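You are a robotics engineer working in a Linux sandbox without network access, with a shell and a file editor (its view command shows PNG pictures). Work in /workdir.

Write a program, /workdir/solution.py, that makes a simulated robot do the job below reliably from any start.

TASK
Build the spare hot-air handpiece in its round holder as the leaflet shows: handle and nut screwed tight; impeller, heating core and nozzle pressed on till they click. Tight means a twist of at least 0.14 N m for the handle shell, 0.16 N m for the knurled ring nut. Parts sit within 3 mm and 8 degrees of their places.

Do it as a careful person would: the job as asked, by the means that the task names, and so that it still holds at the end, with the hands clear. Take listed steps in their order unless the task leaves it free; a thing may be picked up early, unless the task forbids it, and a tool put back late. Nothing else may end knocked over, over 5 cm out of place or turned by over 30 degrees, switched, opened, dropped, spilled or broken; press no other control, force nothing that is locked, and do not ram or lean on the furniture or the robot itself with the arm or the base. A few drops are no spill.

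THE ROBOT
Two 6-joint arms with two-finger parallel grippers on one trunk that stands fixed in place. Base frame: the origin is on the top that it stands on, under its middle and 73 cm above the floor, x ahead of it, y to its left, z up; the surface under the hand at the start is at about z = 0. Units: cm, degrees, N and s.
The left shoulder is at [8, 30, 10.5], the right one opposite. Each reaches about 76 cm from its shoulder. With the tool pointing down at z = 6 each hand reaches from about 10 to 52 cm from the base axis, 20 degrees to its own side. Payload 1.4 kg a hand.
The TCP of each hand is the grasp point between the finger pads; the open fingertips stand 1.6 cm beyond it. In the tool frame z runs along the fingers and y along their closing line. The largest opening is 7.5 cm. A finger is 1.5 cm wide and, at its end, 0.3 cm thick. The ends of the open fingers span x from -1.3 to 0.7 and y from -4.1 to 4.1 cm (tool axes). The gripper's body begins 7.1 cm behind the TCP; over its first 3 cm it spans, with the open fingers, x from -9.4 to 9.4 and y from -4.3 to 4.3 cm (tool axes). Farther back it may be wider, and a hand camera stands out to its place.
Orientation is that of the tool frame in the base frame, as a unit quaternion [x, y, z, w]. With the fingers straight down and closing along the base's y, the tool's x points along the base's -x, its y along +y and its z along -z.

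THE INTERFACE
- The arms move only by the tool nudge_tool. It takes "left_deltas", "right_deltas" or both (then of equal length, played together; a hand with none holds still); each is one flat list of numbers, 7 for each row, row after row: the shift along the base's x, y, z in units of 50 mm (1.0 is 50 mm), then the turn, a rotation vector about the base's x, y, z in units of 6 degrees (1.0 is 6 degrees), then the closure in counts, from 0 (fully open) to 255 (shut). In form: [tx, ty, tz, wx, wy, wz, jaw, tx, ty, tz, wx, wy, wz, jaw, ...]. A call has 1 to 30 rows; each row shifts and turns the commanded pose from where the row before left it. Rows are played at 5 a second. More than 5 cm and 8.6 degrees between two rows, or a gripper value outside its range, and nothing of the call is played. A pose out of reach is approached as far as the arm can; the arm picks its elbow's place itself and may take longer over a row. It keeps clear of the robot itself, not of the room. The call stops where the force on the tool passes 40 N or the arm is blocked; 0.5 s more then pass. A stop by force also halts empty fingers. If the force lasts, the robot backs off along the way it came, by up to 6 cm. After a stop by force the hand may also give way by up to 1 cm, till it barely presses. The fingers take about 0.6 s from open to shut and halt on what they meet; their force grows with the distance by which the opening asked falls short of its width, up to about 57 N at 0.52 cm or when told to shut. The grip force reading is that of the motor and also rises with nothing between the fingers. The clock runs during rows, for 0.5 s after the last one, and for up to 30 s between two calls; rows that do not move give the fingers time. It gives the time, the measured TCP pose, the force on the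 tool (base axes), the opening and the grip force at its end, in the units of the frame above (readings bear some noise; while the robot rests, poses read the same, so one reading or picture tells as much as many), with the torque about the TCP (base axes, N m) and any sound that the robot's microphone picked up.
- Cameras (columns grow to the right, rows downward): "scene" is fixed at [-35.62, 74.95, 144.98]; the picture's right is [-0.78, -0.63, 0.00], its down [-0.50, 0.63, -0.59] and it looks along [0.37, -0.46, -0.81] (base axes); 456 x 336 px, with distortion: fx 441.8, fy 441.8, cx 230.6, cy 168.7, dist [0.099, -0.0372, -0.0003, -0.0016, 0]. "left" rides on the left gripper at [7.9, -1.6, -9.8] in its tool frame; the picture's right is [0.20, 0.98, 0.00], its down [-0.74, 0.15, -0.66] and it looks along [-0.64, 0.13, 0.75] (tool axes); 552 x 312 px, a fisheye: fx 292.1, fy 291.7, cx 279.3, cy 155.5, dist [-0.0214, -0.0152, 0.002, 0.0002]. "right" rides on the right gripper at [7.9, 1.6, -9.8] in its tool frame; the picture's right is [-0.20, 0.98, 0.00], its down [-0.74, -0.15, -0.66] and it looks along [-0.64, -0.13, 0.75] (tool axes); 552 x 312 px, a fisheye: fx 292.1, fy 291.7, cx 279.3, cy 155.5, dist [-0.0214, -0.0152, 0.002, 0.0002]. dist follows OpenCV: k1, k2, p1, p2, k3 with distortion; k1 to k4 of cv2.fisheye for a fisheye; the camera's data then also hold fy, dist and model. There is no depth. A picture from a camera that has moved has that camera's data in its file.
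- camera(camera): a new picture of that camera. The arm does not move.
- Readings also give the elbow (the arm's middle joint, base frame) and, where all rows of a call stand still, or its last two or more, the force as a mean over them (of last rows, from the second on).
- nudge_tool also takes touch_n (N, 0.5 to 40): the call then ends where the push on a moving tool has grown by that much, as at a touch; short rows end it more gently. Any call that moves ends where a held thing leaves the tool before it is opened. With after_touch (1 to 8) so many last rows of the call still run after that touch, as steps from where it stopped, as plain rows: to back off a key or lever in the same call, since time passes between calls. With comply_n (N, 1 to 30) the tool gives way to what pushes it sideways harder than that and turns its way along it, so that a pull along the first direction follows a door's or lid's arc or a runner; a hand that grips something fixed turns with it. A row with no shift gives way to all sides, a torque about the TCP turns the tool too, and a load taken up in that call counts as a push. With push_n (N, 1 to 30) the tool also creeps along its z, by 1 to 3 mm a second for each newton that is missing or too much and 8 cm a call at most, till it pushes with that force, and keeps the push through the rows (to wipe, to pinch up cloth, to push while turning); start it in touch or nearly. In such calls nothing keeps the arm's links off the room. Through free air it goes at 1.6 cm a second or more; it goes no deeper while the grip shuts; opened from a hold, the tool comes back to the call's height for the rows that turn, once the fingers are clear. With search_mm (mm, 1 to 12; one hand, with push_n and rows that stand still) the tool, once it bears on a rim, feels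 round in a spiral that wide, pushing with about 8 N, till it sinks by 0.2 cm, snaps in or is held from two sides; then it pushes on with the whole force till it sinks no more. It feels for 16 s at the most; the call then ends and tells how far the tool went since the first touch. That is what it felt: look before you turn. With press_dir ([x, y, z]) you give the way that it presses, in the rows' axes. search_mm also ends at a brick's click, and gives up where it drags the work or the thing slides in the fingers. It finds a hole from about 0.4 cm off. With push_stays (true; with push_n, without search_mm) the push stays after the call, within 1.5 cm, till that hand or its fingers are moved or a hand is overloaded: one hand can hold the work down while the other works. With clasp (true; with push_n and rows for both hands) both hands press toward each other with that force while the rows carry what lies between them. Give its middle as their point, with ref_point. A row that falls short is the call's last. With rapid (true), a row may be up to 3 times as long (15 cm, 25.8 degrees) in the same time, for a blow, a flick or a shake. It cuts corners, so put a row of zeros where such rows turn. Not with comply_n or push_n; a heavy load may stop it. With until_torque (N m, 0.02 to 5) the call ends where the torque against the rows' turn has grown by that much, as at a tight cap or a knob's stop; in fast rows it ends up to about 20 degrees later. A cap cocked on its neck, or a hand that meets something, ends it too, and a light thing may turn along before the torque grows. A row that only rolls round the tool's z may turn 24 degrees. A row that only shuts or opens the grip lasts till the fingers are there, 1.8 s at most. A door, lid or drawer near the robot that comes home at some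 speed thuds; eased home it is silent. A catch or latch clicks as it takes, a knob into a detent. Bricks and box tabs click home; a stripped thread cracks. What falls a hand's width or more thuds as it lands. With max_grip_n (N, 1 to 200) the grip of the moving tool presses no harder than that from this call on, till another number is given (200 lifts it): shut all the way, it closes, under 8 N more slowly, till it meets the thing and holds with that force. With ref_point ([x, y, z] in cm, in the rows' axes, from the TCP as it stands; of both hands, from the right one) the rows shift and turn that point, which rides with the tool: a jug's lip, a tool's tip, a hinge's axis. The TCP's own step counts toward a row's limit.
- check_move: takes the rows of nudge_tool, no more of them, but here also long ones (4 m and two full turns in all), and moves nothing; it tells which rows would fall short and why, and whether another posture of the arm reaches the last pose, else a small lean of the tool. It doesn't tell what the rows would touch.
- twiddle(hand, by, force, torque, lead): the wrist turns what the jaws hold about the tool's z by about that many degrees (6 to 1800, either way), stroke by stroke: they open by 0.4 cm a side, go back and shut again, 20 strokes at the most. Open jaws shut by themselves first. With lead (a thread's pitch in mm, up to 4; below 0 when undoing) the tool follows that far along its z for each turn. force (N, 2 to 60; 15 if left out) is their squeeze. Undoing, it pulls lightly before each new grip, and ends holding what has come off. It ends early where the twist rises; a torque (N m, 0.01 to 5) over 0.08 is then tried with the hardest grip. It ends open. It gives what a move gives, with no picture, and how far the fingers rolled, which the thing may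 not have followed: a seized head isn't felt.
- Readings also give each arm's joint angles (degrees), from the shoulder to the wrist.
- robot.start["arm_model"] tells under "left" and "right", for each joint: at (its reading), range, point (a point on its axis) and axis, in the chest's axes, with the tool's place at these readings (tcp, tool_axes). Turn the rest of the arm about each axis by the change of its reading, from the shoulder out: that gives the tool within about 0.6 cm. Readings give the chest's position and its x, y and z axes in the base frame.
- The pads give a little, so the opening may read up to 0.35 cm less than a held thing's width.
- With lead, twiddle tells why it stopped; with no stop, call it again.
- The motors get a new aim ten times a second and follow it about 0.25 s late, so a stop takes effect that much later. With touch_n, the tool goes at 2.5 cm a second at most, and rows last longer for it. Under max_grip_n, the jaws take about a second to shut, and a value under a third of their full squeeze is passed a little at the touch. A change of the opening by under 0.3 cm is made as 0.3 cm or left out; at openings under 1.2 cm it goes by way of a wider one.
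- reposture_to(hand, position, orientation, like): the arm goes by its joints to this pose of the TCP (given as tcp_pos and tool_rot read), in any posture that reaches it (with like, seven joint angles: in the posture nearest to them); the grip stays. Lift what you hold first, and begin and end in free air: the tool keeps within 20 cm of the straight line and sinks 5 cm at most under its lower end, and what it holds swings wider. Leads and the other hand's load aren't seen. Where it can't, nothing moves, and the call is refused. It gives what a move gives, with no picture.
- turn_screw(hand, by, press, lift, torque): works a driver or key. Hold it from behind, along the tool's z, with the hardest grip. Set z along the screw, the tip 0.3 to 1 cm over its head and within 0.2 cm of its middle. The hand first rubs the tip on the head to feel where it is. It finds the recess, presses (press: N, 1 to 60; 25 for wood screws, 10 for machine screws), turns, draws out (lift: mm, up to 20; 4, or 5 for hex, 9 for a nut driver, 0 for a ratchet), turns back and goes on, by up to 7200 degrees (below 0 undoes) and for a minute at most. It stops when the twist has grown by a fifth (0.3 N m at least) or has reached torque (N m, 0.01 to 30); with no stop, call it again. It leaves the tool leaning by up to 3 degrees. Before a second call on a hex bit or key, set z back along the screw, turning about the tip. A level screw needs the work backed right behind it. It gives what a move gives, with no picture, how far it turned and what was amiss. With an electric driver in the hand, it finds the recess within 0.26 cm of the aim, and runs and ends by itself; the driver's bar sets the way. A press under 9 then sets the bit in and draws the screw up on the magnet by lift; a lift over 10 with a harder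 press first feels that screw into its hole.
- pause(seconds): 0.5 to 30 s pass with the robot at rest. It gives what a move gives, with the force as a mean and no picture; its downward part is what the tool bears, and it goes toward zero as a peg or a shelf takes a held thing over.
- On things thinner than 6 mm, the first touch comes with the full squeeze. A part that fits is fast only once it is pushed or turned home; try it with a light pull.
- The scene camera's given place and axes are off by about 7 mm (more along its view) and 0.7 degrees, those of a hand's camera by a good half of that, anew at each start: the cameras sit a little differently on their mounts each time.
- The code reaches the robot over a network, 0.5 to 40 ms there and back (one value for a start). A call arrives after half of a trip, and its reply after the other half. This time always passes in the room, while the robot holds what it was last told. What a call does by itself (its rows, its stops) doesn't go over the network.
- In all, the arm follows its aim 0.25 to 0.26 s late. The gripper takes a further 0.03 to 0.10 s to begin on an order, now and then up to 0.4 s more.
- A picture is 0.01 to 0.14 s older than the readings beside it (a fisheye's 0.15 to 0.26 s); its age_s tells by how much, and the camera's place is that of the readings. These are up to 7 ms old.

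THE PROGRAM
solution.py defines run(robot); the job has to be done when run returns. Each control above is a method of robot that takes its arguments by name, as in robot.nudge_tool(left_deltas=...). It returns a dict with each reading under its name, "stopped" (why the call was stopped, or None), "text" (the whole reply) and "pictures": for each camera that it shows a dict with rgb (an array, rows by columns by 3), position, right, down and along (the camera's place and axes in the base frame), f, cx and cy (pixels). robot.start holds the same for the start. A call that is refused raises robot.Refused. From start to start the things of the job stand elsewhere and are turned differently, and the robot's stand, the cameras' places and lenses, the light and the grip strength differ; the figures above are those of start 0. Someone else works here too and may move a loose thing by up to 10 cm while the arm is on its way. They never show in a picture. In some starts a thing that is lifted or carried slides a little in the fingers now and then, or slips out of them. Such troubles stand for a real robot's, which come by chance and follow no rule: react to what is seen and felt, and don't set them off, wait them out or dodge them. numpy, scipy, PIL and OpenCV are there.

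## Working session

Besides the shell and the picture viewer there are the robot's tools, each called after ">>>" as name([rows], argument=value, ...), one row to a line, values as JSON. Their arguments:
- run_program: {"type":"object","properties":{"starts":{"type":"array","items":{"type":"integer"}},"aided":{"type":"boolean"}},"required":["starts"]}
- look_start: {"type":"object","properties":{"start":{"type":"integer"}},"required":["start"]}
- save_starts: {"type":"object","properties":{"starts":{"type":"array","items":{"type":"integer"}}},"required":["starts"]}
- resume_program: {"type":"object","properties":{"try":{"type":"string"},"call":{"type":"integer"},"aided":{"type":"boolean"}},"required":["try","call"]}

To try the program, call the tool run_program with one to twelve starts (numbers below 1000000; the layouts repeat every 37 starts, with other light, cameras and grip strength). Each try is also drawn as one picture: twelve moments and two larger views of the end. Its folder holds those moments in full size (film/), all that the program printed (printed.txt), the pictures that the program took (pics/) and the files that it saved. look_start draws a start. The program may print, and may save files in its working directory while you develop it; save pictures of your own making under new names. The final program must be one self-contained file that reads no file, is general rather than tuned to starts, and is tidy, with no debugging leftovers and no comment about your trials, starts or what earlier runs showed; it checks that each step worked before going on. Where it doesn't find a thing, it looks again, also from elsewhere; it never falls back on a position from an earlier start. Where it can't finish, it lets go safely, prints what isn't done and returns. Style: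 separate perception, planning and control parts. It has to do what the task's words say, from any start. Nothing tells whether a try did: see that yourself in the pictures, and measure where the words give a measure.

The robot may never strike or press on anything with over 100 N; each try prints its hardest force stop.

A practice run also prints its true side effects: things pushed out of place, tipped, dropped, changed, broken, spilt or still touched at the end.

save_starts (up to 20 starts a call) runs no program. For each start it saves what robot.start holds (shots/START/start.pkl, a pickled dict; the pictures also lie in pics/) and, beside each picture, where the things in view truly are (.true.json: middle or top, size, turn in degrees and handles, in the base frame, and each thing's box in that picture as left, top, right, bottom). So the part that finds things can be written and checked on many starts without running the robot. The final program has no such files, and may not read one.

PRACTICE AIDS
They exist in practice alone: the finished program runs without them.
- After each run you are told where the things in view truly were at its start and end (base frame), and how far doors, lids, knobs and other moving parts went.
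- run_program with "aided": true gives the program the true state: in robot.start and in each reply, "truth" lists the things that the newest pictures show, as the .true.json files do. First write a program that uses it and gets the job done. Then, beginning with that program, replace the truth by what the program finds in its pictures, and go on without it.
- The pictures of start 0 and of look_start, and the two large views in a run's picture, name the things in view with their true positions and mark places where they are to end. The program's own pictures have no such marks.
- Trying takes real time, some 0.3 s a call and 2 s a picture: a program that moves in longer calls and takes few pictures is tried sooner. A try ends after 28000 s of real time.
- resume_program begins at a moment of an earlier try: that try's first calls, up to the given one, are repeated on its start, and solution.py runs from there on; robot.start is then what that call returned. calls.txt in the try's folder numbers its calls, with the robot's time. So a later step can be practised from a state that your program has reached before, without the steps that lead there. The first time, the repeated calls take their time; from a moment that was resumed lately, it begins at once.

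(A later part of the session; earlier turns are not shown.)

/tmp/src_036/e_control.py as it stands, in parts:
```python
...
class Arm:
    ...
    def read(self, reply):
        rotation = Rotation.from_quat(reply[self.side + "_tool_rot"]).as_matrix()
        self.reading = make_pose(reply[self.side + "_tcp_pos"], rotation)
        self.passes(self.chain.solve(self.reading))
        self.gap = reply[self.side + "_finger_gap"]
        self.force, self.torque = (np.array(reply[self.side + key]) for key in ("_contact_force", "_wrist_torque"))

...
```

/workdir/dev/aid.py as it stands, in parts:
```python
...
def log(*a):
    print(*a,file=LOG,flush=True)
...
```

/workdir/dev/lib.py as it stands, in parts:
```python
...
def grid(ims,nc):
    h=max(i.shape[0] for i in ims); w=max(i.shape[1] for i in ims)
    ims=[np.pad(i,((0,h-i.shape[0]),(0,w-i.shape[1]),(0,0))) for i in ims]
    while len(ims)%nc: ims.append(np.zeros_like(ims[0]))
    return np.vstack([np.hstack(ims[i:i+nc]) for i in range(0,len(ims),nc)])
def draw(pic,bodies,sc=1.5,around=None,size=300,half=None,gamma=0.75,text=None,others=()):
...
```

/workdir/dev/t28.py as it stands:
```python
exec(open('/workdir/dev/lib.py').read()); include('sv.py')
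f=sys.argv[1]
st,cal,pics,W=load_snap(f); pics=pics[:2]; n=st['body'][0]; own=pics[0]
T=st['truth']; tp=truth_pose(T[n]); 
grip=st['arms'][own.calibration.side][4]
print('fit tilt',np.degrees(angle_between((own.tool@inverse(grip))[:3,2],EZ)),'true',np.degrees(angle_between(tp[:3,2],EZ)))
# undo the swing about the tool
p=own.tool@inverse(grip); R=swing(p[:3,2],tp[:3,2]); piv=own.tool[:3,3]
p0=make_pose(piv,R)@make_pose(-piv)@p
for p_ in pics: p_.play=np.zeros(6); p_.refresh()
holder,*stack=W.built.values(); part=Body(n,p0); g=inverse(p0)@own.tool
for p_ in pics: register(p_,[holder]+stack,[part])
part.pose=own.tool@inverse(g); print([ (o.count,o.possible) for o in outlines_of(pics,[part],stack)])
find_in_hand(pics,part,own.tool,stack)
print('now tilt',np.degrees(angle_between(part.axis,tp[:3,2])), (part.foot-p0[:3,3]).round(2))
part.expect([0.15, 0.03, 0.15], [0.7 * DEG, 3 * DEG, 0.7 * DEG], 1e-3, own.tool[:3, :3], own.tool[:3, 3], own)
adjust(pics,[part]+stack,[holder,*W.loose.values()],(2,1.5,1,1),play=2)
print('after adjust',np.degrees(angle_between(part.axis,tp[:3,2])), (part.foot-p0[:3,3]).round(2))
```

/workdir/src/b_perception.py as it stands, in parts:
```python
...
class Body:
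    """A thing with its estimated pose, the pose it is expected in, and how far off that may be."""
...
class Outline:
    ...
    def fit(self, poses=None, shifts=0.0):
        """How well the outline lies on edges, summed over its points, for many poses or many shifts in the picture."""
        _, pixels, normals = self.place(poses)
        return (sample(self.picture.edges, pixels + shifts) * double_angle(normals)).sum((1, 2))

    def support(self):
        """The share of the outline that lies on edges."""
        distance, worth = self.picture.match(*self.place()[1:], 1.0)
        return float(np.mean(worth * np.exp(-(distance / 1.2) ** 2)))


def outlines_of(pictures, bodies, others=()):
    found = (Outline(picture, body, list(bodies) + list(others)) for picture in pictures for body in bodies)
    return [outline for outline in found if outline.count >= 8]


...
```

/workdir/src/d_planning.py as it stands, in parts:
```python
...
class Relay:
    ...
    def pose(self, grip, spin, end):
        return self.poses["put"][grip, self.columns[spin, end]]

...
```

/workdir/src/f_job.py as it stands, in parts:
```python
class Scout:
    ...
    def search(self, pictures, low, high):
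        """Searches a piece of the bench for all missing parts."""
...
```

```bash
cd /workdir; cat src/d_planning.py
```

```text
# ======================================================================================================================
# Planning: the leaflet's steps, grips, viewpoints and routes
# ======================================================================================================================

# Heights of a part's foot: at its mouth it begins to slide on or into its guide, at its rest it stops by itself,
# and at its seat it is home.
Step = namedtuple("Step", "name guide mouth rest seat finish")
STEPS = [
    Step("drum", "holder", 2.8, 0.8, 0.8, None),
    Step("motor", "drum", 2.3, 1.2, 1.2, None),
    Step("damper", "motor", 5.2, 2.2, 2.2, None),
    Step("impeller", "motor", 6.4, 5.42, 5.3, "click"),
    Step("handle", "drum", 4.8, 4.35, 3.85, "screw"),
    Step("sleeve", "handle", 16.05, 8.42, 8.42, None),
    Step("trim", "handle", 16.05, 13.42, 13.42, None),
    Step("core", "handle", 16.95, 16.2, 16.05, "click"),
    Step("mica", "core", 22.45, 17.05, 17.05, None),
    Step("barrel", "mica", 22.05, 16.05, 16.05, None),
    Step("insulator", "barrel", 23.45, 16.3, 16.3, None),
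    Step("nut", "barrel", 23.45, 15.45, 14.97, "screw"),
    Step("guard", "barrel", 23.45, 17.68, 17.68, None),
    Step("nozzle", "barrel", 23.45, 23.2, 22.27, "click"),
]
# The stretch of each part's height where the pads may take it.
WALLS = {"drum": (0, 3.15), "motor": (0, 3.95), "damper": (0, 2.8), "impeller": (0, 1.4), "handle": (4.8, 12.1),
         "sleeve": (0, 5), "trim": (0, 1.2), "core": (1.1, 6.3), "mica": (0, 5), "barrel": (0.3, 7.4),
         "insulator": (0, 0.8), "nut": (0, 2.45), "guard": (0, 3.2), "nozzle": (0, 1.35)}
SKEWS, ROLLS = np.array([0, 16, -16, 32, -32, 46, -46]) * DEG, np.array([0, 7.5]) * DEG
JOINT_ROOM, FINGER_ROOM, RELEASE_ROOM, BACK_OFF, HOVER = 4 * DEG, 0.8, 0.35, 5.0, 1.0
LONGEST_LEVER, REGRIP_COST, RELAY_COST = 14, 9, 8

# An arm, its grip, how it comes at the part, and where it brings it. early is None for a relay on the bench,
# else how far above its rest on the stack the part is let go.
Transfer = namedtuple("Transfer", "cost side grip skew gap goal early")


def width_of(name):
    return 2 * SHAPES[name].radius_at(np.mean(WALLS[name]) - 0.1, np.mean(WALLS[name]) + 0.1)


def open_gap(name, room=FINGER_ROOM):
    return min(width_of(name) + 2 * room, OPEN_GAP)


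class World:
    """All that the arms must keep clear of: the bench, the fixtures, the loose parts and what is built so far."""

    def __init__(self):
        self.loose, self.built, self.fixtures = {}, {}, []
        self.leaning = False  # whether the stack was seen to lean in its holder
        self.mishaps = []  # the arms and tool poses with which the present step has gone wrong

    @property
    def bodies(self):
        return list(self.built.values()) + list(self.loose.values())

    @property
    def top(self):
        return max(body.at(body.shape.height)[2] for body in self.built.values())

    def build(self, step, height):
        """Notes that the step's part is on the stack with its foot at this height."""
        guide = self.built[step.guide]
        body = Body(step.name, make_pose(np.r_[guide.foot[:2], height], self.built["holder"].pose[:3, :3]))
        self.built[step.name] = body.expect([0.03, 0.03, 0.04], 0.25 * DEG, 2 * DEG if step.name == "drum" else 1e-3, parent=guide)
        return body

    def distance(self, points, without=(), horizon=3.0):
        """How far points are from the nearest thing; beyond the horizon, things are not looked for."""
        flat = points.reshape(-1, 3)
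        columns, distance = flat.T.copy(), np.minimum(flat[:, 2], horizon)
        low, high = columns.min(1) - horizon, columns.max(1) + horizon
        for thing in [body for body in self.bodies if body.name not in without] + self.fixtures:
            first, last = thing.bounds
            if (first < high).all() and (last > low).all():
                near = np.flatnonzero((columns[1] > first[1] - horizon) & (columns[1] < last[1] + horizon))
                for i in (0, 2):
                    near = near[np.abs(columns[i, near] - (first[i] + last[i]) / 2) < (last[i] - first[i]) / 2 + horizon]
                distance[near] = np.minimum(distance[near], thing.distance(flat[near]))
        return distance.reshape(points.shape[:-1])


class Skin:
    """Points on a hand, in tool axes, in patches; each patch needs a least room."""

    def __init__(self, side, gap):
        pieces = [(to_world(frame, hull.skin), need) for frame in finger_frames(gap)
                  for hull, need in ((FINGER_TIP, 0.12), (FINGER_ROOT, 0.3))]
        pieces += [(hull.skin, 0.7) for hull in (HAND_BODY, HAND_WRIST, CAMERA_STALK, CAMERA_HEAD[side])]
        patches = []
        while pieces:
            points, need = pieces.pop()
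            if len(points) > 16:
                pieces += [(half, need) for half in np.array_split(points[points[:, np.ptp(points, axis=0).argmax()].argsort()], 2)]
            else:
                spans = np.linalg.norm(points[:, None] - points, axis=2).max(1)
                patches.append((np.resize(points, (16, 3)), need, points[spans.argmin()], spans.min()))
        self.points, self.needs, self.middles, self.radii = (np.array(column) for column in zip(*patches))

    def room(self, world, tools, least, enough, without=()):
        """The room at each patch for many tool poses: exact between least and enough, if no other patch has less."""
        apart = world.distance(to_world(tools, self.middles), without, (self.radii + enough).max())
        unsure = (apart - self.radii < enough) & (apart >= least).all(1, keepdims=True)
        pose, patch = np.nonzero(unsure)
        if len(pose):
            apart[unsure] = world.distance(to_world(tools[pose], self.points[patch]), without, np.max(enough)).min(1)
        return np.minimum(apart, enough)


@functools.lru_cache(None)
def hand_skin(side, gap):
    return Skin(side, gap)


def hand_spheres(tools, side):
    y = CAMERA_MOUNT[side][1, 3]
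    return to_world(tools, np.array([(-4.4, 0, -18), (-4.4, 0, -13), (8, y, -10.6), (3, 0, -11), (-1, 0, 0)] + [
        (x, s * y, z) for x, y, z in ((-1.5, 2.8, -8), (-7, 2.8, -8), (-2, 3, -3.5), (0, 2, 0)) for s in (1, -1)]))


def arm_spheres(calibration, q):
    frames = calibration.frames(q)
    return np.concatenate([link_spheres(frames), hand_spheres(frames[..., 6, :, :], calibration.side)], -2)


def arms_apart(spheres, other):
    """The room between an arm (many postures) and the spheres of the other arm."""
    squares = (spheres ** 2).sum(-1)[..., None] + (other ** 2).sum(-1) - 2 * spheres @ other.T
    return np.sqrt(np.maximum(squares.min((-1, -2)), 0)) - 2 * LINK_RADIUS


# The robot keeps its hands out of these rounded boxes: the arms' footings, the trunk, and the other arm where it rises.
GUARDED = [(Block(make_pose((x, y, 0)), half), rounding) for y in (30, -30)
           for x, half, rounding in ((6.2, (1.1, 8.4, 4.3), 2.2), (4.8, (1.4, 2.8, 5.8), 3.4))]
GUARDED.append((Block(make_pose(), (0, 0, 8.5)), 4.0))
OTHER_ARM = {side: (Block(make_pose((5.5, y, 0)), (0.7, 0.7, 26)), 5.0) for side, y in zip(SIDES, (-30, 30))}
UPPER_ARM_RADIUS, BODY_DOUBT = 4.1, 0.6


@functools.lru_cache(None)
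def guarded_hand(side, gap):
    """Points on a hand, and the room that the robot keeps round each of them toward its own body."""
    pieces = [(to_world(frame, points), 0.8) for frame in finger_frames(gap) for points in (FINGER_TIP.corners, FINGER_ROOT.skin[::3])]
    pieces += [(HAND_BODY.skin[::2], 0), (HAND_WRIST.skin[::2], -1.1), (CAMERA_HEAD[side].corners, -0.4)]
    return np.vstack([points for points, _ in pieces]), np.concatenate([np.full(len(points), room) for points, room in pieces])


def body_room(calibration, q, gap):
    """How much nearer the hand could come to the robot's own body before the robot, going by its readings, holds it back."""
    frames, (skin, kept) = calibration.chain.frames(q), guarded_hand(calibration.side, round(gap))
    room = np.full(len(q), 3.0)
    near = hand_spheres(frames[:, 6], calibration.side)[..., 0].min(1) < 20
    points, (shoulder, elbow) = to_world(frames[near, 6], skin), np.moveaxis(frames[near, 1:3, None, :3, 3], 1, 0)
    along = np.clip(((points - shoulder) * unit(elbow - shoulder)).sum(2, keepdims=True), 0, None)
    apart = np.linalg.norm(points - shoulder - along * unit(elbow - shoulder), axis=2) - UPPER_ARM_RADIUS
    for block, rounding in GUARDED + [OTHER_ARM[calibration.side]]:
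        close = (np.abs(points[..., 1] - block.pose[1, 3]) < block.half[1] + rounding + 4) & (points[..., 0] < 15)
        apart[close] = np.minimum(apart[close], block.distance(points[close]) - rounding)
    room[near] = np.minimum((apart - kept).min(1), 3.0)
    return room


def posture_cost(calibration, tools, gap=OPEN_GAP):
    """What it costs to hold these tool poses: infinite out of reach, little with all joints far from their ends."""
    q = calibration.solve(tools)
    room = np.minimum(calibration.chain.room(q), 78 * DEG - np.abs(q[:, 4]))
    near = np.full(len(q), -np.inf)
    near[room > JOINT_ROOM] = body_room(calibration, q[room > JOINT_ROOM], gap)
    cost = (np.maximum(16 * DEG - room, 0) / (8 * DEG)) ** 2 + (q[:, 4] / (50 * DEG)) ** 2 + (q[:, 5] / (140 * DEG)) ** 2
    return np.where(near > -BODY_DOUBT, cost + 2.5 * np.maximum(1.8 - near, 0) ** 2, np.inf)


def press_cost(calibration, tools):
    """What it costs to press straight down in these poses: infinite where the wrist would give way too far."""
    chain, q = calibration.chain, calibration.solve(tools)
    levers = chain.levers(q, EZ)
    at_wrist = np.linalg.norm(levers[..., 3:], axis=-1)
    possible = (chain.room(q + 26 * levers / chain.STIFFNESS) > DEG) & (at_wrist < LONGEST_LEVER)
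    return np.where(possible, 15 * chain.softness(q, EZ), np.inf)


def link_room(world, frames):
    """The room round the links that stand clear of the robot's footing."""
    return world.distance(link_spheres(frames)[:, 5:], horizon=LINK_RADIUS + 3.6).min(1) - LINK_RADIUS


def crowding_cost(world, calibration, tools, gap, without):
    """What it costs to have the hand at these poses: infinite where the arm is in touch with something, nothing in the open."""
    skin = hand_skin(calibration.side, round(gap, 1))
    ratio = (skin.room(world, tools, skin.needs, 3 * skin.needs, without) / skin.needs).min(1)
    free = ratio >= 1
    if free.any():
        ratio[free] = np.minimum(ratio[free], link_room(world, calibration.frames(calibration.solve(tools[free]))) / 1.2)
    return np.where(ratio >= 1, 0.6 * (3 - ratio) ** 2, np.inf)


def backed_off(tools, distance):
    return shifted(tools, -distance * tools[..., :3, 2])


def on_finger(points, margin):
    """Whether points (tool axes), seen along the closing line, lie within the fingers' outline grown by margin."""
    x, z = points[..., 0], points[..., 2]
    return (z < 1.56 + margin) & (x < 0.58 + margin) & (x > -0.67 - 0.855 * (1.55 - z) - 1.3 * margin)


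@functools.lru_cache(None)
def grips_of(name):
    """Tool poses in the part's frame that pinch its wall, and their costs: less for a longer line of contact."""
    shape, (low, high) = Shape(PROFILES[name]), WALLS[name]
    wall = np.arange(low + 0.025, high, 0.05)[:, None] * EZ
    wider = [(x * np.sqrt(r * r - width_of(name) ** 2 / 4), 0, h) for h in np.arange(0, shape.height, 0.1)
             for r in [shape.radius_at(h - 0.05, h + 0.05)] if r > width_of(name) / 2 + 0.15 for x in (-1, 0, 1)]
    heights = np.arange(high - 0.6, max(low - 1.0, -0.1), -0.4 if high - low < 4.5 else -0.8)
    pitches, depths = np.r_[0:91:10, 105, 120, 140], np.linspace(0.5, 1.25, 2 if high - low > 1.3 else 4)
    hand = hand_skin("left", round(open_gap(name), 1))
    grips, costs = [], []
    for pitch, height, depth in itertools.product(np.unique([pitches, -pitches]), heights, depths):
        grip = make_pose(rotation=about(1, -pitch * DEG) @ TOOL_DOWN) @ make_pose(-depth * EZ)
        grip = shifted(grip, (height - to_world(grip, FINGER_TIP.corners[:2])[:, 2].min()) * EZ)
        lines = [to_local(grip, wall + error * EX) for error in (-0.15, 0.15)]
        contact = 0.05 * min((on_finger(line, 0) & (line[:, 2] > -1)).sum() for line in lines)
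        clear = not (wider and on_finger(to_local(grip, np.array(wider)), 0.3).any())
        if contact >= 0.3 and clear and (shape.distance(to_world(grip, hand.points)).T > 1.3 * hand.needs).all():
            grips.append(grip)
            costs.append(3 * max(1.5 - contact, 0) ** 2 + 0.3 * abs(pitch) / 90)
    return np.array(grips), np.array(costs)


@functools.lru_cache(None)
def clear_grips(name):
    """For each grip and spin, whether the hand keeps clear of what stands out from the part."""
    block, tools = SHAPES[name].block, SPINS @ grips_of(name)[0][:, None]
    if block is None:
        return np.ones(tools.shape[:2], bool)
    points = np.vstack([hand_skin("left", round(gap, 1)).points.reshape(-1, 3) for gap in (width_of(name), open_gap(name))])
    return np.array([block.distance(to_world(row, points)).min(1) > 0.7 for row in tools])


def mishap_cost(world, side, tools):
    """What it costs to try again what has gone wrong."""
    return sum(6 * np.exp(-(((tools - tool) * (1.7, 1.7, 1.7, 0.3)) ** 2).sum((-1, -2)))
               for arm, tool in world.mishaps if arm == side)


def path_cost(world, calibration, mask, stations, without=()):
    """The cost of passing these (tool poses, opening) stations, for the entries of the mask; no opening: reach only."""
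    posture, crowding = np.where(mask, 0.0, np.inf), np.zeros(mask.shape)
    for tools, gap in stations:
        left = np.isfinite(posture + crowding)
        posture[left] = np.maximum(posture[left], posture_cost(calibration, tools[left], stations[0][1]))
        left = np.isfinite(posture + crowding)
        if gap is not None and left.any():
            crowding[left] = np.maximum(crowding[left], crowding_cost(world, calibration, tools[left], gap, without))
    return posture + crowding + mishap_cost(world, calibration.side, stations[0][0])


def bench_costs(world, calibration, name, tools, gap, mask=True):
    """The cost of taking a part from the bench, or setting it down, at each of these tool poses."""
    mask = mask & (tools[..., 2, 2] < -0.5) & (np.abs(tools[..., 2, 1]) < 0.3)
    stations = [(tools, gap), (backed_off(tools, 2), gap), (backed_off(tools, BACK_OFF), gap), (shifted(tools, 4 * EZ), None)]
    return path_cost(world, calibration, mask, stations, [name]) + 6 * tools[..., 2, 1] ** 2


def skewed(tools, skew):
    """Tool poses turned about the upright through their fingertips. Closing there turns a lying part into the grip."""
    tips = backed_off(tools, -0.8)[..., :3, 3]
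    return make_pose(tips, about(2, skew)) @ make_pose(-tips) @ tools


def pick_costs(world, calibration, body, mask):
    """For each grip and spin, the cost of taking a part from the bench, and the (skew, roll, opening) to come at it with."""
< truncated lines 275-399 >
...calibration, world.loose[name], self.clear)
                      for side, calibration in calibrations.items()}
        self.ahead = dict.fromkeys(calibrations, np.inf)
        self.best = Transfer(np.inf, *[None] * 6)

    def consider(self, side, costs, goal, early=None):
        """Takes in the costs, by grip, spin and heading, of what may follow a pick; goal gives the part's pose for them."""
        picks, ways = self.picks[side]
        self.ahead[side] = np.minimum(self.ahead[side], costs.min(2) + self.grip_costs[:, None])
        total = (picks + self.grip_costs[:, None])[..., None] + costs
        grip, spin, end = np.unravel_index(total.argmin(), total.shape)
        if total[grip, spin, end] < self.best.cost:
            skew, roll, gap = ways[grip, spin]
            spun = make_pose(rotation=about(2, roll)) @ SPINS[spin]
            self.best = Transfer(total[grip, spin, end], side, spun @ self.grips[grip], skew, gap,
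                                 goal(grip, spin, end) @ inverse(spun), None if early is None else early[grip, end])

    def consider_stack(self, step, within_reach):
        """Considers the grips that can, or those that cannot, be had on the part as it lies."""
        for side, calibration in self.calibrations.items():
            grips = np.isfinite(self.picks[side][0]).any(1) == within_reach
            places, early = place_costs(self.world, calibration, step, grips[:, None] & self.clear)
            self.consider(side, np.where(np.eye(len(SPINS)) + (self.name != "drum"), places[:, None], np.inf),
                          lambda grip, spin, end: rest_pose(self.world, step) @ SPINS[end], early)

    def consider_relays(self, relays):
        for relay, onward in [(relay, relay.onward(self.ahead)) for relay in relays]:
            for side, costs in onward.items():
                self.consider(side, costs, relay.pose)

    def relays(self, lying):
        return [Relay(self.world, self.calibrations, self.name, spot, lying) for spot in free_spots(self.world, self.name)]

    def to_stack(self, step):
        """The move to the stack, or to the first of up to two relays that open a way there."""
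        self.consider_stack(step, True)
        if self.best.cost > RELAY_COST + 7:
            self.consider_stack(step, False)
            relays = self.relays(False)
            self.consider_relays(relays)
            if self.best.cost > 2 * RELAY_COST + 7:
                self.consider_relays(relays + self.relays(True))
        return self.best

    def aside(self):
        """The move to any free spot."""
        self.ahead = dict.fromkeys(self.ahead, np.zeros((len(self.grips), len(SPINS))))
        self.consider_relays(self.relays(abs(self.world.loose[self.name].axis[2]) < 0.6))
        return self.best


def lowest_fingertip(tools, gap):
    return to_world(tools, np.vstack([to_world(frame, FINGER_TIP.corners) for frame in finger_frames(gap)]))[..., 2].min(-1)


def plan_set_down(world, calibration, name, grip):
    """Tool poses, best first, with which a part that is held with this grip can be set down on the bench, or just above it."""
    lean = min(0.6 * np.arctan(2 * SHAPES[name].radius_at(0, 0.3) / SHAPES[name].height), 30 * DEG)
    tilts, gap = np.r_[0, lean / 2, lean, lying_tilt(name)], open_gap(name)
    rests = np.array([SPINS[::2, None] @ resting(name, tilt) @ SPINS for tilt in tilts])
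    tools = make_pose(np.reshape(free_spots(world, name, 6), (-1, 1, 1, 1, 3))) @ rests @ grip
    lifts = np.maximum(0.2 - lowest_fingertip(tools, gap), 0)
    tools = shifted(tools, lifts[..., None] * EZ)
    costs = bench_costs(world, calibration, name, tools, gap) + np.array([0, 8, 16, 5])[:, None, None] + 10 * lifts
    return tools[np.isfinite(costs)][np.argsort(costs[np.isfinite(costs)])]


def world_at(world, step):
    """The world as it will be when the turn of a later step has come."""
    later = World()
    later.fixtures, later.built, later.loose = world.fixtures, dict(world.built), dict(world.loose)
    for earlier in STEPS[:STEPS.index(step)]:
        later.loose.pop(earlier.name, None)
        later.build(earlier, earlier.seat)
    return later


def plan_strokes(world, calibrations, body):
    """How to screw a part on: the cost, the arm, and its tool poses in the part's frame from a stroke's start to its end."""
    grips, grip_costs = grips_of(body.name)
    tools, gap, plans = body.pose @ SPINS @ grips[:, None], open_gap(body.name, 0.55), []
    for side, calibration in calibrations.items():
        stations = [(shifted(tools, -0.3 * EZ), gap), (backed_off(tools, 2), gap), (backed_off(tools, BACK_OFF), gap)]
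        costs = path_cost(world, calibration, tools[..., 2, 2] < -0.2, stations, [body.name])
        for count in range(3, 10):
            spans = (np.arange(len(SPINS))[:, None] - np.arange(count)) % len(SPINS)
            rolls = np.abs(np.diff(calibration.solve(tools)[..., 5][:, spans], axis=2)).max(2)
            total = np.where(rolls < 1, costs[:, spans].mean(2) + grip_costs[:, None] + 24 / count, np.inf)
            grip, first = np.unravel_index(total.argmin(), total.shape)
            plans.append((total[grip, first], side, SPINS[spans[first]] @ grips[grip]))
    return min(plans, key=lambda plan: plan[0])


def plan_press(world, calibrations, body):
    """How to press a part home with a stiff arm: the cost, the arm, and its tool pose in the part's frame."""
    grips, grip_costs = grips_of(body.name)
    tools, gap, plans = body.pose @ SPINS @ grips[:, None], open_gap(body.name, 0.55), []
    for side, calibration in calibrations.items():
        stations = [(shifted(tools, -0.2 * EZ), gap), (backed_off(tools, 2), gap), (backed_off(tools, 3.5), gap)]
        costs = path_cost(world, calibration, tools[..., 2, 2] < -0.2, stations, [body.name])
        total = costs + grip_costs[:, None] + press_cost(calibration, tools)
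        grip, spin = np.unravel_index(total.argmin(), total.shape)
        plans.append((total[grip, spin], side, SPINS[spin] @ grips[grip]))
    return min(plans, key=lambda plan: plan[0])


def viewpoints(calibration, target, distances, elevations):
    """Reachable tool poses whose camera has the target in the clear part of its picture, with their costs."""
    aims = about(0, np.array([-9, -9, -9, -17]) * DEG) @ about(1, np.array([0, -22, 22, 0]) * DEG)
    bearing, elevation, roll = box_corners(np.arange(24) * 15, elevations, np.arange(18) * 20).T * DEG
    toward = about(2, bearing) @ about(1, np.pi / 2 + elevation) @ about(2, roll)
    cameras = make_pose(target - np.reshape(distances, (-1, 1, 1, 1)) * toward[:, None, :, 2], toward[:, None] @ aims)
    tools = cameras.reshape(-1, 4, 4) @ inverse(calibration.mount)
    cost = posture_cost(calibration, tools) + 0.2 * (np.arange(len(tools)) % len(aims) > 0)
    return tools[np.isfinite(cost)], cost[np.isfinite(cost)]


def room_for(world, calibration, q, gap, other, load=None):
    """The room round an arm in these postures: from the things, from the other arm's spheres, and round its load,
    which may hang a little lower than it was taken."""
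    frames = calibration.frames(q)
    tools = frames[:, 6]
    room = hand_skin(calibration.side, round(gap, 1)).room(world, tools, 0, 3.5).min(1)
    room = np.minimum(room, link_room(world, frames) + 0.5)
    if load is not None:
        room = np.minimum(room, world.distance(to_world(tools, load) - EZ, horizon=3.5).min(1))
    room = np.minimum(room, body_room(calibration, q, gap) + 2.0)
    return np.minimum(room, arms_apart(np.concatenate([link_spheres(frames), hand_spheres(tools, calibration.side)], 1), other) - 1.8)


JOINT_LEVERS = np.array([40, 35, 30, 24, 20, 13.0])


def way(a, b):
    return np.linalg.norm((b - a) * JOINT_LEVERS, axis=-1)


def between(a, b, spacing):
    return a + (b - a) * np.linspace(0, 1, int(way(a, b) / spacing) + 2)[:, None]


def via_postures(calibration, start, goal, count, generator):
    """Postures that a route may pass: its ends and blends of them, raised, drawn in or backed off."""
    share = generator.choice([0.0, 1.0, 0.25, 0.5, 0.75], (count, 1), p=[0.29, 0.29, 0.14, 0.14, 0.14])
    tools = calibration.tool(start + share * (goal - start))
    outward = unit((tools[:, :3, 3] - calibration.chain.base) * (1, 1, 0))
    size, up, out, back, lean = generator.uniform((0.1, -3, -20, 0, -0.4), (1, 22, 6, 10, 0.8), (count, 5)).T[..., None]
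    shift = up * EZ + out * outward - back * tools[:, :3, 2] + generator.normal(0, 5, (count, 1)) * np.cross(EZ, outward)
    q = calibration.solve(make_pose(tools[:, :3, 3] + size * shift, turn(size * lean * np.cross(outward, EZ)) @ tools[:, :3, :3]))
    return q[(calibration.chain.room(q) > JOINT_ROOM) & (np.abs(q[:, 4]) < 75 * DEG)]


def plan_route(room, calibration, start, goal, barred):
    """Corners, in joint angles, of a free route that shuns the barred postures; near its ends it may be as close to
    things as the ends are."""
    ends, generator = np.array([start, goal]), np.random.default_rng(0)
    end_room = np.minimum(room(ends) - 0.25, 2.0)

    def free(q):
        shuns = np.all([way(q, posture) > min(*way(ends, posture), 9) - 0.05 for posture in barred], 0)
        return shuns & (room(q) > np.minimum((end_room + 0.12 * way(q[:, None], ends)).min(1), margin))

    def open_way(a, b):
        return free(between(a, b, 1.5)).all()

    def grow(tree, via):
        branches = tree[:1] + sorted(tree[1:], key=lambda branch: way(branch[-1], via))[:2]
        grown = next(([branch + [via]] for branch in branches if open_way(branch[-1], via)), [])
        tree += grown
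        return grown

    trees = [[[start]], [[goal]]]
    for count, margin in ((150, 2.5), (300, 2.0), (600, 1.3)):
        if open_way(start, goal):
            return ends
        vias = via_postures(calibration, start, goal, count, generator)
        for via in sorted(vias[free(vias)], key=lambda q: way(start, q) + way(q, goal)):
            reached = grow(trees[0], via) + grow(trees[1], via)
            if len(reached) == 2:
                rest, corners = reached[0][1:] + reached[1][-2::-1], [start]
                while rest:
                    last = next(i for i in reversed(range(len(rest))) if i == 0 or open_way(corners[-1], rest[i]))
                    corners, rest = corners + [rest[last]], rest[last + 1:]
                return np.array(corners)
    return None


FROM_THE_SIDE, FROM_ABOVE = ((17, 21, 26, 31, 37), (5, 18, 32, 46)), ((30, 36, 42), (48, 62, 78))


def rings(centre, radius, heights):
    """Points on level rings at these heights above a place."""
    return (centre + radius * heading(np.arange(6) * np.pi / 3) + np.reshape(heights, (-1, 1, 1)) * EZ).reshape(-1, 3)


def hidden_share(calibration, tools, gap, points, hands):
    """For each tool pose, the share of the points that the camera's own hand, or one of the other hands, hides."""
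    eyes = np.repeat((tools @ calibration.mount)[:, :3, 3], len(points), 0)
    hidden = hand_hides(np.eye(4), gap, calibration.mount[:3, 3], to_world(inverse(tools), points).reshape(-1, 3), 0.2)
    for tool, opening, side in hands:
        hidden |= hand_hides(tool, opening, eyes, np.tile(points, (len(tools), 1)), 0.1, side)
    return hidden.reshape(len(tools), len(points)).mean(1)


def plan_view(world, calibration, q_now, gap, points, others, ranges, across=(), hands=()):
    """A few postures, best first, from which an arm's camera sees the points, at one of the (distances, elevations).

    others are spheres to keep clear of, across are directions that the line of sight should be square to,
    and hands are the (tool, opening, side) of hands that may hide the points.
    """
    target = points.mean(0)
    tools, cost = viewpoints(calibration, target, *ranges)
    sight, q = target - (tools @ calibration.mount)[:, :3, 3], calibration.solve(tools)
    cost = cost + np.linalg.norm(sight, axis=1) / 7 + way(q_now, q) / 100
    cost = cost + 7 * ((unit(sight) @ unit(np.reshape(across, (-1, 3))).T) ** 2).sum(1)
    lines = target - unit(sight)[:, None] * np.arange(5, 17, 1.5)[:, None]
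    cost, total = cost + 6 * (world.distance(lines).min(1) < 0.7), np.full(len(cost), np.inf)
    for chunk in np.array_split(np.argsort(cost), len(cost) // 400 + 1):
        if (total < cost[chunk].min()).sum() > 12:
            break
        chunk = chunk[room_for(world, calibration, q[chunk], gap, others) > 3.2]
        total[chunk] = cost[chunk] + 9 * hidden_share(calibration, tools[chunk], gap, points, hands)
    postures = []
    while len(postures) < 4 and np.isfinite(total.min()):
        postures.append(q[total.argmin()])
        total[way(postures[-1], q) < 12] = np.inf
    return np.reshape(postures, (-1, 6))


def parking(calibration):
    """Postures for an arm that is not needed: drawn in, high, and turned outward a little or more."""
    outward = np.sign(calibration.chain.base[1]) * np.array([20, 50, 80]) * DEG
    return calibration.solve(make_pose(calibration.chain.base + 21 * heading(outward) + 20 * EZ,
                                       about(2, outward) @ about(1, -22 * DEG) @ TOOL_DOWN))


# The first look round, for the left arm: each pass has the base joint's stations and the other five joints (degrees).
PASSES = [((70, 35, 0, -35, -68), (-7, 6, -12, 0, 0)),
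          ((-48, -20, 8, 36, 64, 92), (-20, 34, -19, -44, 72)),
          ((50, 25, 0, -25, -50, -74), (-3, 18, -21, 47, -85))]
BENCH = np.array([(0, -52), (66, 74)])
ROBOT_BLOCKS = [Block(make_pose((0, 0, 7)), (3.5, 3.5, 7))] + [
    Block(make_pose((5.5, y, half[2])), half) for y in (30, -30) for half in ((3.5, 10, 0.6), (3.5, 3.5, 4))]


def keep_out(y, half_width, height, back):
    """Blocks over a stretch of the bench where things of this height may stand anywhere, and a leaflet along its back."""
    return [Block(make_pose((40, y, 0)), (36, half_width, height)),
            Block(make_pose((back, y, 0), about(1, LEAFLET_LEAN)) @ make_pose((10, 0, 15)), (10, half_width, 15))]


def neighbours(world):
    """Blocks over the neighbours' places, which begin on both sides of the parts."""
    x, y, _ = world.built["holder"].foot
    edges = [(sign, max([sign * y + 47] + [sign * body.middle[1] + 8 for body in world.bodies])) for sign in (1, -1)]
    return [block for sign, edge in edges for block in keep_out(sign * (edge + 40), 40, 7.5, x + 6)]


def sweep(side):
    """The postures from which an arm first looks at the bench."""
    mirror = np.array([-1, 1, 1, 1, -1, -1]) if side == "right" else 1
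    return np.array([(station, *joints) for stations, joints in PASSES for station in stations]) * mirror * DEG


def raised(calibration, tool):
    """A pose straight above a tool that points down, high enough to be over any part, and leaning so that it is in reach."""
    outward = unit((tool[:3, 3] - calibration.chain.base) * (1, 1, 0))
    return nudged(tool, np.r_[max(19 - tool[2, 3], 0) * EZ - 3 * outward, 22 * DEG * np.cross(outward, EZ)])
```

```bash
cd /workdir; export OMP_NUM_THREADS=1 OPENBLAS_NUM_THREADS=1; cat >> dev/t28.py <<'E'
true=Body(n,p0); ims=[]
for b in (true,part):
    for p in pics:
        ims.append(draw(p,[b],around=b.middle,size=420,half=5,others=stack))
    print([(round(float(o.fit(b.pose[None])[0]/o.count),3),o.count,round(o.support(),2)) for o in outlines_of(pics,[b],stack)])
cv2.imwrite('/tmp/a.png',grid(ims,2))
print([np.linalg.norm(p.eye-part.middle) for p in pics])
E
python dev/t28.py runs/037_start41/s0548_meas_mica.pkl; sed -n 275,400p src/d_planning.py
```

```text
fit tilt 10.163165905118039 true 0.00011459665254114654
[(np.int64(72), 120), (np.int64(14), 36)]
now tilt 9.319195898486843 [-0.38 -0.15 -0.04]
after adjust 10.048855648290594 [-0.44 -0.15 -0.02]
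[(0.334, np.int64(67), 0.13), (0.345, np.int64(14), 0.24)]
[(0.749, np.int64(71), 0.74), (0.54, np.int64(14), 0.53)]
[np.float64(13.841341800788792), np.float64(31.81993535993221)]
    name, lying = body.name, abs(body.axis[2]) < 0.6
    ways, costs = [], []
    for skew, roll, room in itertools.product(SKEWS if lying else [0], ROLLS if lying else [0], (FINGER_ROOM, 0.5)):
        gap = min(open_gap(name, room) / np.cos(skew) + 2.5 * abs(np.tan(skew)), OPEN_GAP)
        extra = 12 * (skew != 0) + 20 * abs(skew) + 3 * (roll != 0) + 12 * (FINGER_ROOM - room)
        tools = skewed(body.pose @ make_pose(rotation=about(2, roll)) @ SPINS @ grips_of(name)[0][:, None], skew)
        costs.append(extra + bench_costs(world, calibration, name, tools, gap, mask & (np.min(costs or [np.inf], 0) > extra + 2)))
        ways.append((skew, roll, gap))
    return np.min(costs, 0), np.array(ways)[np.argmin(costs, 0)]


def rest_pose(world, step):
    return shifted(world.built["holder"].pose, step.rest * EZ)


def release_heights(step):
    """How far above its rest a part may be let go, to slide down the rest of its guide by itself."""
    depth = step.mouth - step.rest
    return [0] + [height for height in (0.3, 0.6, 1.0, 1.5, 2.5, 3.5) if height < min(0.7 * depth, depth - 0.6)]


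def is_deep(step, height):
    """Whether a part at this height is so far on its guide that pulling it back could lift the guide."""
    return height < step.mouth - 0.9


def stays_put(step):
    """Whether a part stays straight on its guide when it is let go before it is home."""
    return step.mouth - step.rest > 0.5 or step.finish == "screw"


def place_costs(world, calibration, step, mask):
    """For each grip and spin, the cost of putting the part on the stack, and how far above its rest it is let go."""
    width, gap = width_of(step.name), open_gap(step.name, RELEASE_ROOM)
    tools = rest_pose(world, step) @ SPINS @ grips_of(step.name)[0][:, None]
    regrip = pressing = np.zeros(tools.shape[:2])
    if step.finish == "click":
        regrip = regrip + (REGRIP_COST if stays_put(step) else np.inf)
        pressing = np.minimum(press_cost(calibration, tools), regrip)
    above = shifted(tools, (world.top + HOVER - step.rest) * EZ)
    base = path_cost(world, calibration, mask & np.isfinite(pressing), [(above, width), (shifted(above, 0.7 * EZ), None)],
                     without=[step.name])
    best, early = np.full(base.shape, np.inf), np.zeros(base.shape)
    for height in release_heights(step):
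        low, extra = shifted(tools, height * EZ), 2.5 * height + (regrip if height else pressing)
        stations = [(low, width), (shifted(low, -0.25 * EZ), gap), (backed_off(low, 2), gap), (backed_off(low, BACK_OFF), gap),
                    (shifted(low, (above - low)[..., :3, 3] / 2), width)]
        cost = extra + np.maximum(base, path_cost(world, calibration, best > base + extra, stations, without=[step.name]))
        early, best = np.where(cost < best, height, early), np.minimum(cost, best)
    return best, early


def plan_stops(world, calibration, name, tool):
    """Where to stop short of a tool pose just over the stack, so that a part that has slid down in the fingers meets
    nothing: higher up, or else to the side. Gives the poses, best first, and last that pose itself."""
    aside = (SHAPES[name].radius + 3.5) * heading(np.arange(8) * 45 * DEG)
    shifts = np.vstack([2.5 * EZ, aside + 1.2 * EZ, aside])
    stations = [(shifted(tool, share * shifts), width_of(name)) for share in (1, 0.5)]
    costs = path_cost(world, calibration, np.ones(len(shifts), bool), stations, [name]) - 3 * shifts[:, 2]
    return shifted(tool, np.vstack([shifts[np.argsort(costs)][:min(np.isfinite(costs).sum(), 2)], np.zeros(3)]))


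def release_height(world, calibration, step, tool, planned):
    """Where to let go of a part, from the tool pose that would hold it at its rest as it now sits in the hand; or None."""
    skin = hand_skin(calibration.side, round(open_gap(step.name, RELEASE_ROOM), 1))
    for height in release_heights(step):
        tools = shifted(tool, np.linspace(height, step.mouth + 0.6 - step.rest, 4)[:, None] * EZ)
        clear = skin.room(world, tools, 0, skin.needs, [step.name]) >= 0.3 * skin.needs
        if height >= planned and clear.all() and calibration.chain.room(calibration.solve(tools)).min() > DEG:
            return height
    return None


def free_spots(world, name, count=4):
    """Places on the bench near the holder where there is room to set a part down."""
    holder = world.built["holder"].foot
    grid = holder + box_corners(np.arange(-19, 12, 2), np.arange(-26, 27, 2), [0])
    room = [np.hypot(*(grid - body.middle)[:, :2].T) - body.shape.reach for body in world.bodies if body.name != name]
    room = np.min(room + [block.distance(grid + h * EZ) - 1 for block in world.fixtures for h in (2, 10)], 0)
    worth = np.minimum(room, 9) - 0.12 * np.linalg.norm(grid - holder * (0.9, 0.5, 0), axis=1)
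    worth[room < SHAPES[name].reach + 1] = -np.inf
    spots = []
    while len(spots) < count and np.isfinite(worth.max()):
        spots.append(grid[worth.argmax()])
        worth[np.linalg.norm(grid - spots[-1], axis=1) < 10] = -np.inf
    return spots


class Relay:
    """A part set down on a free spot, standing or lying, so that it can be taken again with another grip or hand."""

    def __init__(self, world, calibrations, name, spot, lying):
        grips, index = grips_of(name)[0], np.arange(len(SPINS))
        self.columns = (index[:, None] * (not lying) + index) % len(SPINS)
        settled = [resting(name, lying_tilt(name)) @ SPINS[roll] for roll in (0, 12)] if lying else [np.eye(4)]
        leaning = [resting(name, lean * DEG) for lean in (10, -10, 20, -20, 30, -30)] if name == "nozzle" and not lying else []
        self.poses, self.costs = {}, {}
        for move, choices in (("take", settled), ("put", settled + leaning)):
            steepness = np.minimum(-(np.array(choices) @ grips[:, None])[..., 2, 2], 0.75)
            self.poses[move] = make_pose(spot) @ SPINS @ np.array(choices)[steepness.argmax(1), None]
            self.costs[move] = self.costs["take"] if move == "put" and not leaning else {
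                side: bench_costs(world, calibration, name, self.poses[move] @ grips[:, None], open_gap(name))
                for side, calibration in calibrations.items()}

    def pose(self, grip, spin, end):
        return self.poses["put"][grip, self.columns[spin, end]]

    def by_heading(self, move, side):
        """Costs by grip, by the grip's spin on the part, and by the part's heading on the spot."""
        return self.costs[move][side][:, self.columns]

    def onward(self, ahead):
        """From what lies ahead of each grip and spin once the part is taken again, the same for setting it down here."""
        taken = np.min([(self.by_heading("take", side) + costs[..., None]).min((0, 1)) for side, costs in ahead.items()], 0)
        return {side: self.by_heading("put", side) + taken + RELAY_COST for side in ahead}


class Transfers:
    """The search for a loose part's next move."""

    def __init__(self, world, calibrations, name):
        self.world, self.calibrations, self.name = world, calibrations, name
        self.grips, self.grip_costs = grips_of(name)
        self.clear = clear_grips(name)
        self.picks = {side: pick_costs(world, calibration, world.loose[name], self.clear)
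                      for side, calibration in calibrations.items()}
```

View /tmp/a.png

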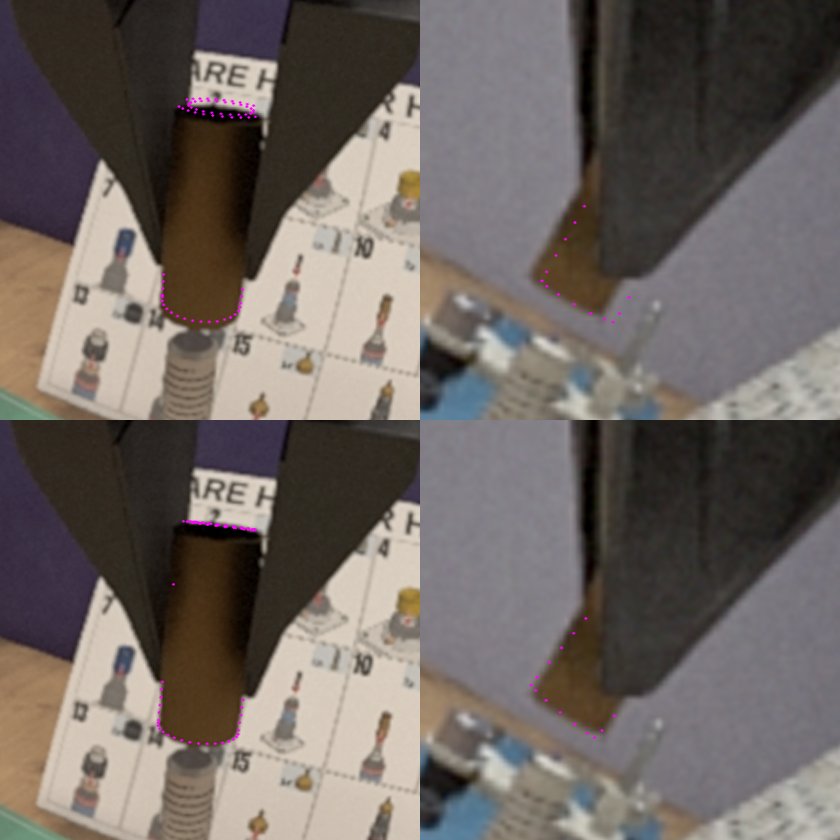

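```bash
cd /workdir; cat > /tmp/sw.py <<'E'
import glob,re
import numpy as np
R=[]
for d in sorted(glob.glob('runs/03[2-7]_start*')):
    prev=None
    try: L=open(d+'/log.txt').read().split('\n')
    except: continue
    for l in L:
        if ' take ' in l: prev=None
        m=re.search(r'measure (\w+) z (\S+) tilt (\S+)/(\S+) ',l)
        if m:
            if m.group(1)!=prev:
                f,t=float(m.group(3)),float(m.group(4)); R.append((f,t))
                if max(f,t)>3.2: print(d[5:],l.split()[0],m.group(1),f,t)
            prev=m.group(1)
R=np.array(R); print(len(R),np.percentile(R,[50,90,99],axis=0))
E
python /tmp/sw.py; grep -n "def outline" -A42 src/a_geometry.py; grep -n "PROFILES" -A22 src/a_geometry.py | head -50
```

```text
035_start11 773 nut 5.2 2.0
035_start2 922 nozzle 4.6 1.0
035_start3 299 handle 2.3 5.0
035_start3 408 sleeve 3.5 0.0
035_start4 586 mica 9.4 0.0
036_start0 525 core 14.6 15.0
036_start0 985 nozzle 4.7 2.0
036_start14 764 nut 3.5 3.0
036_start14 1027 nozzle 3.3 1.0
036_start15 697 insulator 3.3 1.0
036_start16 718 insulator 3.6 1.0
036_start18 203 motor 19.3 18.0
036_start18 1026 nozzle 5.9 1.0
036_start43 950 nozzle 3.6 2.0
036_start53 724 nut 5.3 1.0
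037_start38 268 handle 3.3 3.0
037_start38 927 nozzle 5.8 1.0
037_start41 548 mica 10.2 0.0
037_start41 1072 nozzle 3.5 1.0
037_start48 871 guard 7.8 3.0
037_start48 1057 guard 7.5 180.0
037_start48 1349 guard 1.6 177.0
037_start48 1438 nozzle 3.4 1.0
410 [[1.05  1.   ]
 [2.5   2.   ]
 [7.773 4.82 ]]
322:    def outline(self, eye, step):
323-        """Points and tangents on the rims and side contours that the eye can see."""
324-        points, tangents = [], []
325-        for before, (r, h), after in zip(np.roll(self.profile, 1, 0), self.profile, np.roll(self.profile, -1, 0)):
326-            if r < 0.1:
327-                continue
328-            dr, dh = after - (r, h)
329-            if (r - before[0]) * dh - (h - before[1]) * dr > -1e-9 or dh > 0.3:
330-                count = max(8, int(2 * np.pi * r / step))
331-                spokes = heading(np.arange(count) * 2 * np.pi / count)
332-                points.append(r * spokes + h * EZ)
333-                tangents.append(spokes @ about(2, np.pi / 2).T)
334-            cosine = (r + dr / dh * (eye[2] - h)) / (np.hypot(eye[0], eye[1]) + 1e-9) if dh > 0.3 else 1
335-            if abs(cosine) < 1:
336-                count = max(2, int(dh / step))
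337-                share = (np.arange(count)[:, None] + 0.5) / count
338-                for spoke in heading(azimuth(eye) + np.array([1, -1]) * np.arccos(cosine)):
339-                    points.append((r + share * dr) * spoke + (h + share * dh) * EZ)
340-                    tangents.append(np.tile(unit(dr * spoke + dh * EZ), (count, 1)))
341-        if self.marks is not None:
342-            for column, marks in zip((points, tangents), self.marks(eye)):
343-                column.append(marks[::max(1, int(step / 0.2))])
344-        points, tangents = np.vstack(points), np.vstack(tangents)
345-        seen = ~self.hides(eye, points)
346-        return points[seen], tangents[seen]
347-
348-    def radius_at(self, low, high):
349-        """The largest radius between two heights."""
350-        rows = self.solid[max(int(low / self.CELL) + 5, 0):max(int(high / self.CELL) + 6, 1)]
351-        return (np.flatnonzero(rows.any(0)).max() + 1) * self.CELL if rows.any() else 0.0
352-
353-
354-def tube(outer, inner, height, chamfer=0.12):
355-    return [(inner + chamfer, 0), (outer, 0), (outer, height), (inner + chamfer, height), (inner, height - chamfer),
356-            (inner, chamfer)]
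357-
358-
359-PLATE_HALF, PLATE_TOP, BOLT_OFFSET, BOLT_RADIUS = 5.2, 0.8, 4.2, 0.42
360-BOLTS = box_corners((-BOLT_OFFSET, BOLT_OFFSET), (-BOLT_OFFSET, BOLT_OFFSET), (PLATE_TOP + 0.03,))
361-
362-
363-def holder_marks(eye):
364-    """Points and tangents on the edges of the holder's plate and of its four bolt heads, the same for any eye."""
384:PROFILES = {
385-    "holder": [(2.7, 0.8), (3.38, 0.8), (3.38, 2.8), (2.9, 2.8), (2.7, 2.58)],
386-    "drum": [(0, 0), (2.64, 0), (2.64, 3.15), (2.44, 3.15), (2.44, 3.88), (2.36, 4.0), (2.24, 4.0), (2.2, 0.4),
387-             (1.55, 0.4), (1.55, 1.42), (1.37, 1.42), (1.22, 1.27), (1.22, 0.4), (0, 0.4)],
388-    "motor": [(0, 0), (1.19, 0), (1.19, 3.96), (0.42, 4.0), (0.2, 4.05), (0.19, 5.2), (0, 5.2)],
389-    "damper": [(1.37, 0), (1.95, 0), (2.1, 0.15), (2.1, 2.65), (1.95, 2.8), (1.37, 2.8), (1.22, 2.65), (1.22, 0.15)],
390-    "impeller": [(0.2, 0), (1.95, 0), (1.95, 1.4), (1.47, 1.4), (1.47, 0.2), (0.5, 0.2), (0.5, 1.4), (0.2, 1.4)],
391-    "handle": [(2.55, 0), (2.82, 0), (2.83, 3.4), (2.1, 4.65), (1.7, 4.65), (1.7, 11.2), (1.63, 11.3), (1.63, 12.2),
392-               (0.3, 12.2), (0.3, 13.1), (0, 13.1), (0, 4), (2.5, 3)],
393-    "sleeve": tube(2.11, 1.72, 5.0),
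394-    "trim": tube(2.2, 1.72, 1.2),
395-    "core": [(0.35, 0), (1.01, 0), (1.01, 1.0), (0.7, 1.0), (0.7, 6.3), (0.58, 6.4), (0, 6.4), (0, 1), (0.35, 1)],
396-    "mica": [(0.74, 0), (1.0, 0), (1.0, 5.0), (0.74, 5.0)],
397-    "barrel": [(1.06, 0), (1.62, 0), (1.62, 0.2), (1.28, 0.2), (1.28, 7.37), (1.06, 7.4)],
398-    "insulator": [(1.32, 0), (1.62, 0), (1.62, 0.8), (1.32, 0.8)],
399-    "nut": [(1.7, 0), (2.13, 0), (2.14, 2.42), (1.92, 2.7), (1.32, 2.7), (1.32, 2.2), (1.7, 2.2)],
400-    "guard": tube(1.68, 1.32, 3.2, 0.1),
401-    "nozzle": [(1.35, 0), (1.55, 0), (1.55, 1.35), (0.38, 2.6), (0.38, 3.7), (0, 3.7), (0, 2.2), (1.35, 1.2)],
402-}
403-EXTRAS = {"holder": (Block(make_pose((0, 0, PLATE_TOP / 2)), (PLATE_HALF, PLATE_HALF, PLATE_TOP / 2)), holder_marks),
404-          "drum": (Block(make_pose((3.6, 0, STUB_HEIGHT)), (1.05, STUB_RADIUS, STUB_RADIUS)), stub_marks)}
405:SHAPES = {name: Shape(profile, *EXTRAS.get(name, ())) for name, profile in PROFILES.items()}
406-
407-
408-def resting(name, tilt):
409-    """The pose of a part that touches the bench at this tilt (0 is upright), with its middle over the origin."""
410-    shape, rotation = SHAPES[name], about(1, tilt)
411-    lowest = (shape.profile @ (-abs(np.sin(tilt)), np.cos(tilt))).min(initial=0)
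412-    return make_pose(-rotation[:, 2] * (shape.height / 2, 0, 0) - lowest * EZ, rotation)
413-
414-
415-def lying_tilt(name):
416-    """The tilt at which a part lies on its side: that of the longest flank of its hull."""
417-    profile = SHAPES[name].profile
418-    corners = profile[ConvexHull(profile).vertices]
419-    flanks = np.roll(corners, -1, 0) - corners
420-    return azimuth(flanks[flanks[:, 1].argmax()])
421-
422-
423-def lowest_point(name, pose):
424-    profile, downhill = SHAPES[name].profile, unit(-pose[2, :3] * (1, 1, 0))
425-    points = to_world(pose, profile[:, :1] * downhill + profile[:, 1:] * EZ)
426-    return points[points[:, 2].argmin()]
427-
```

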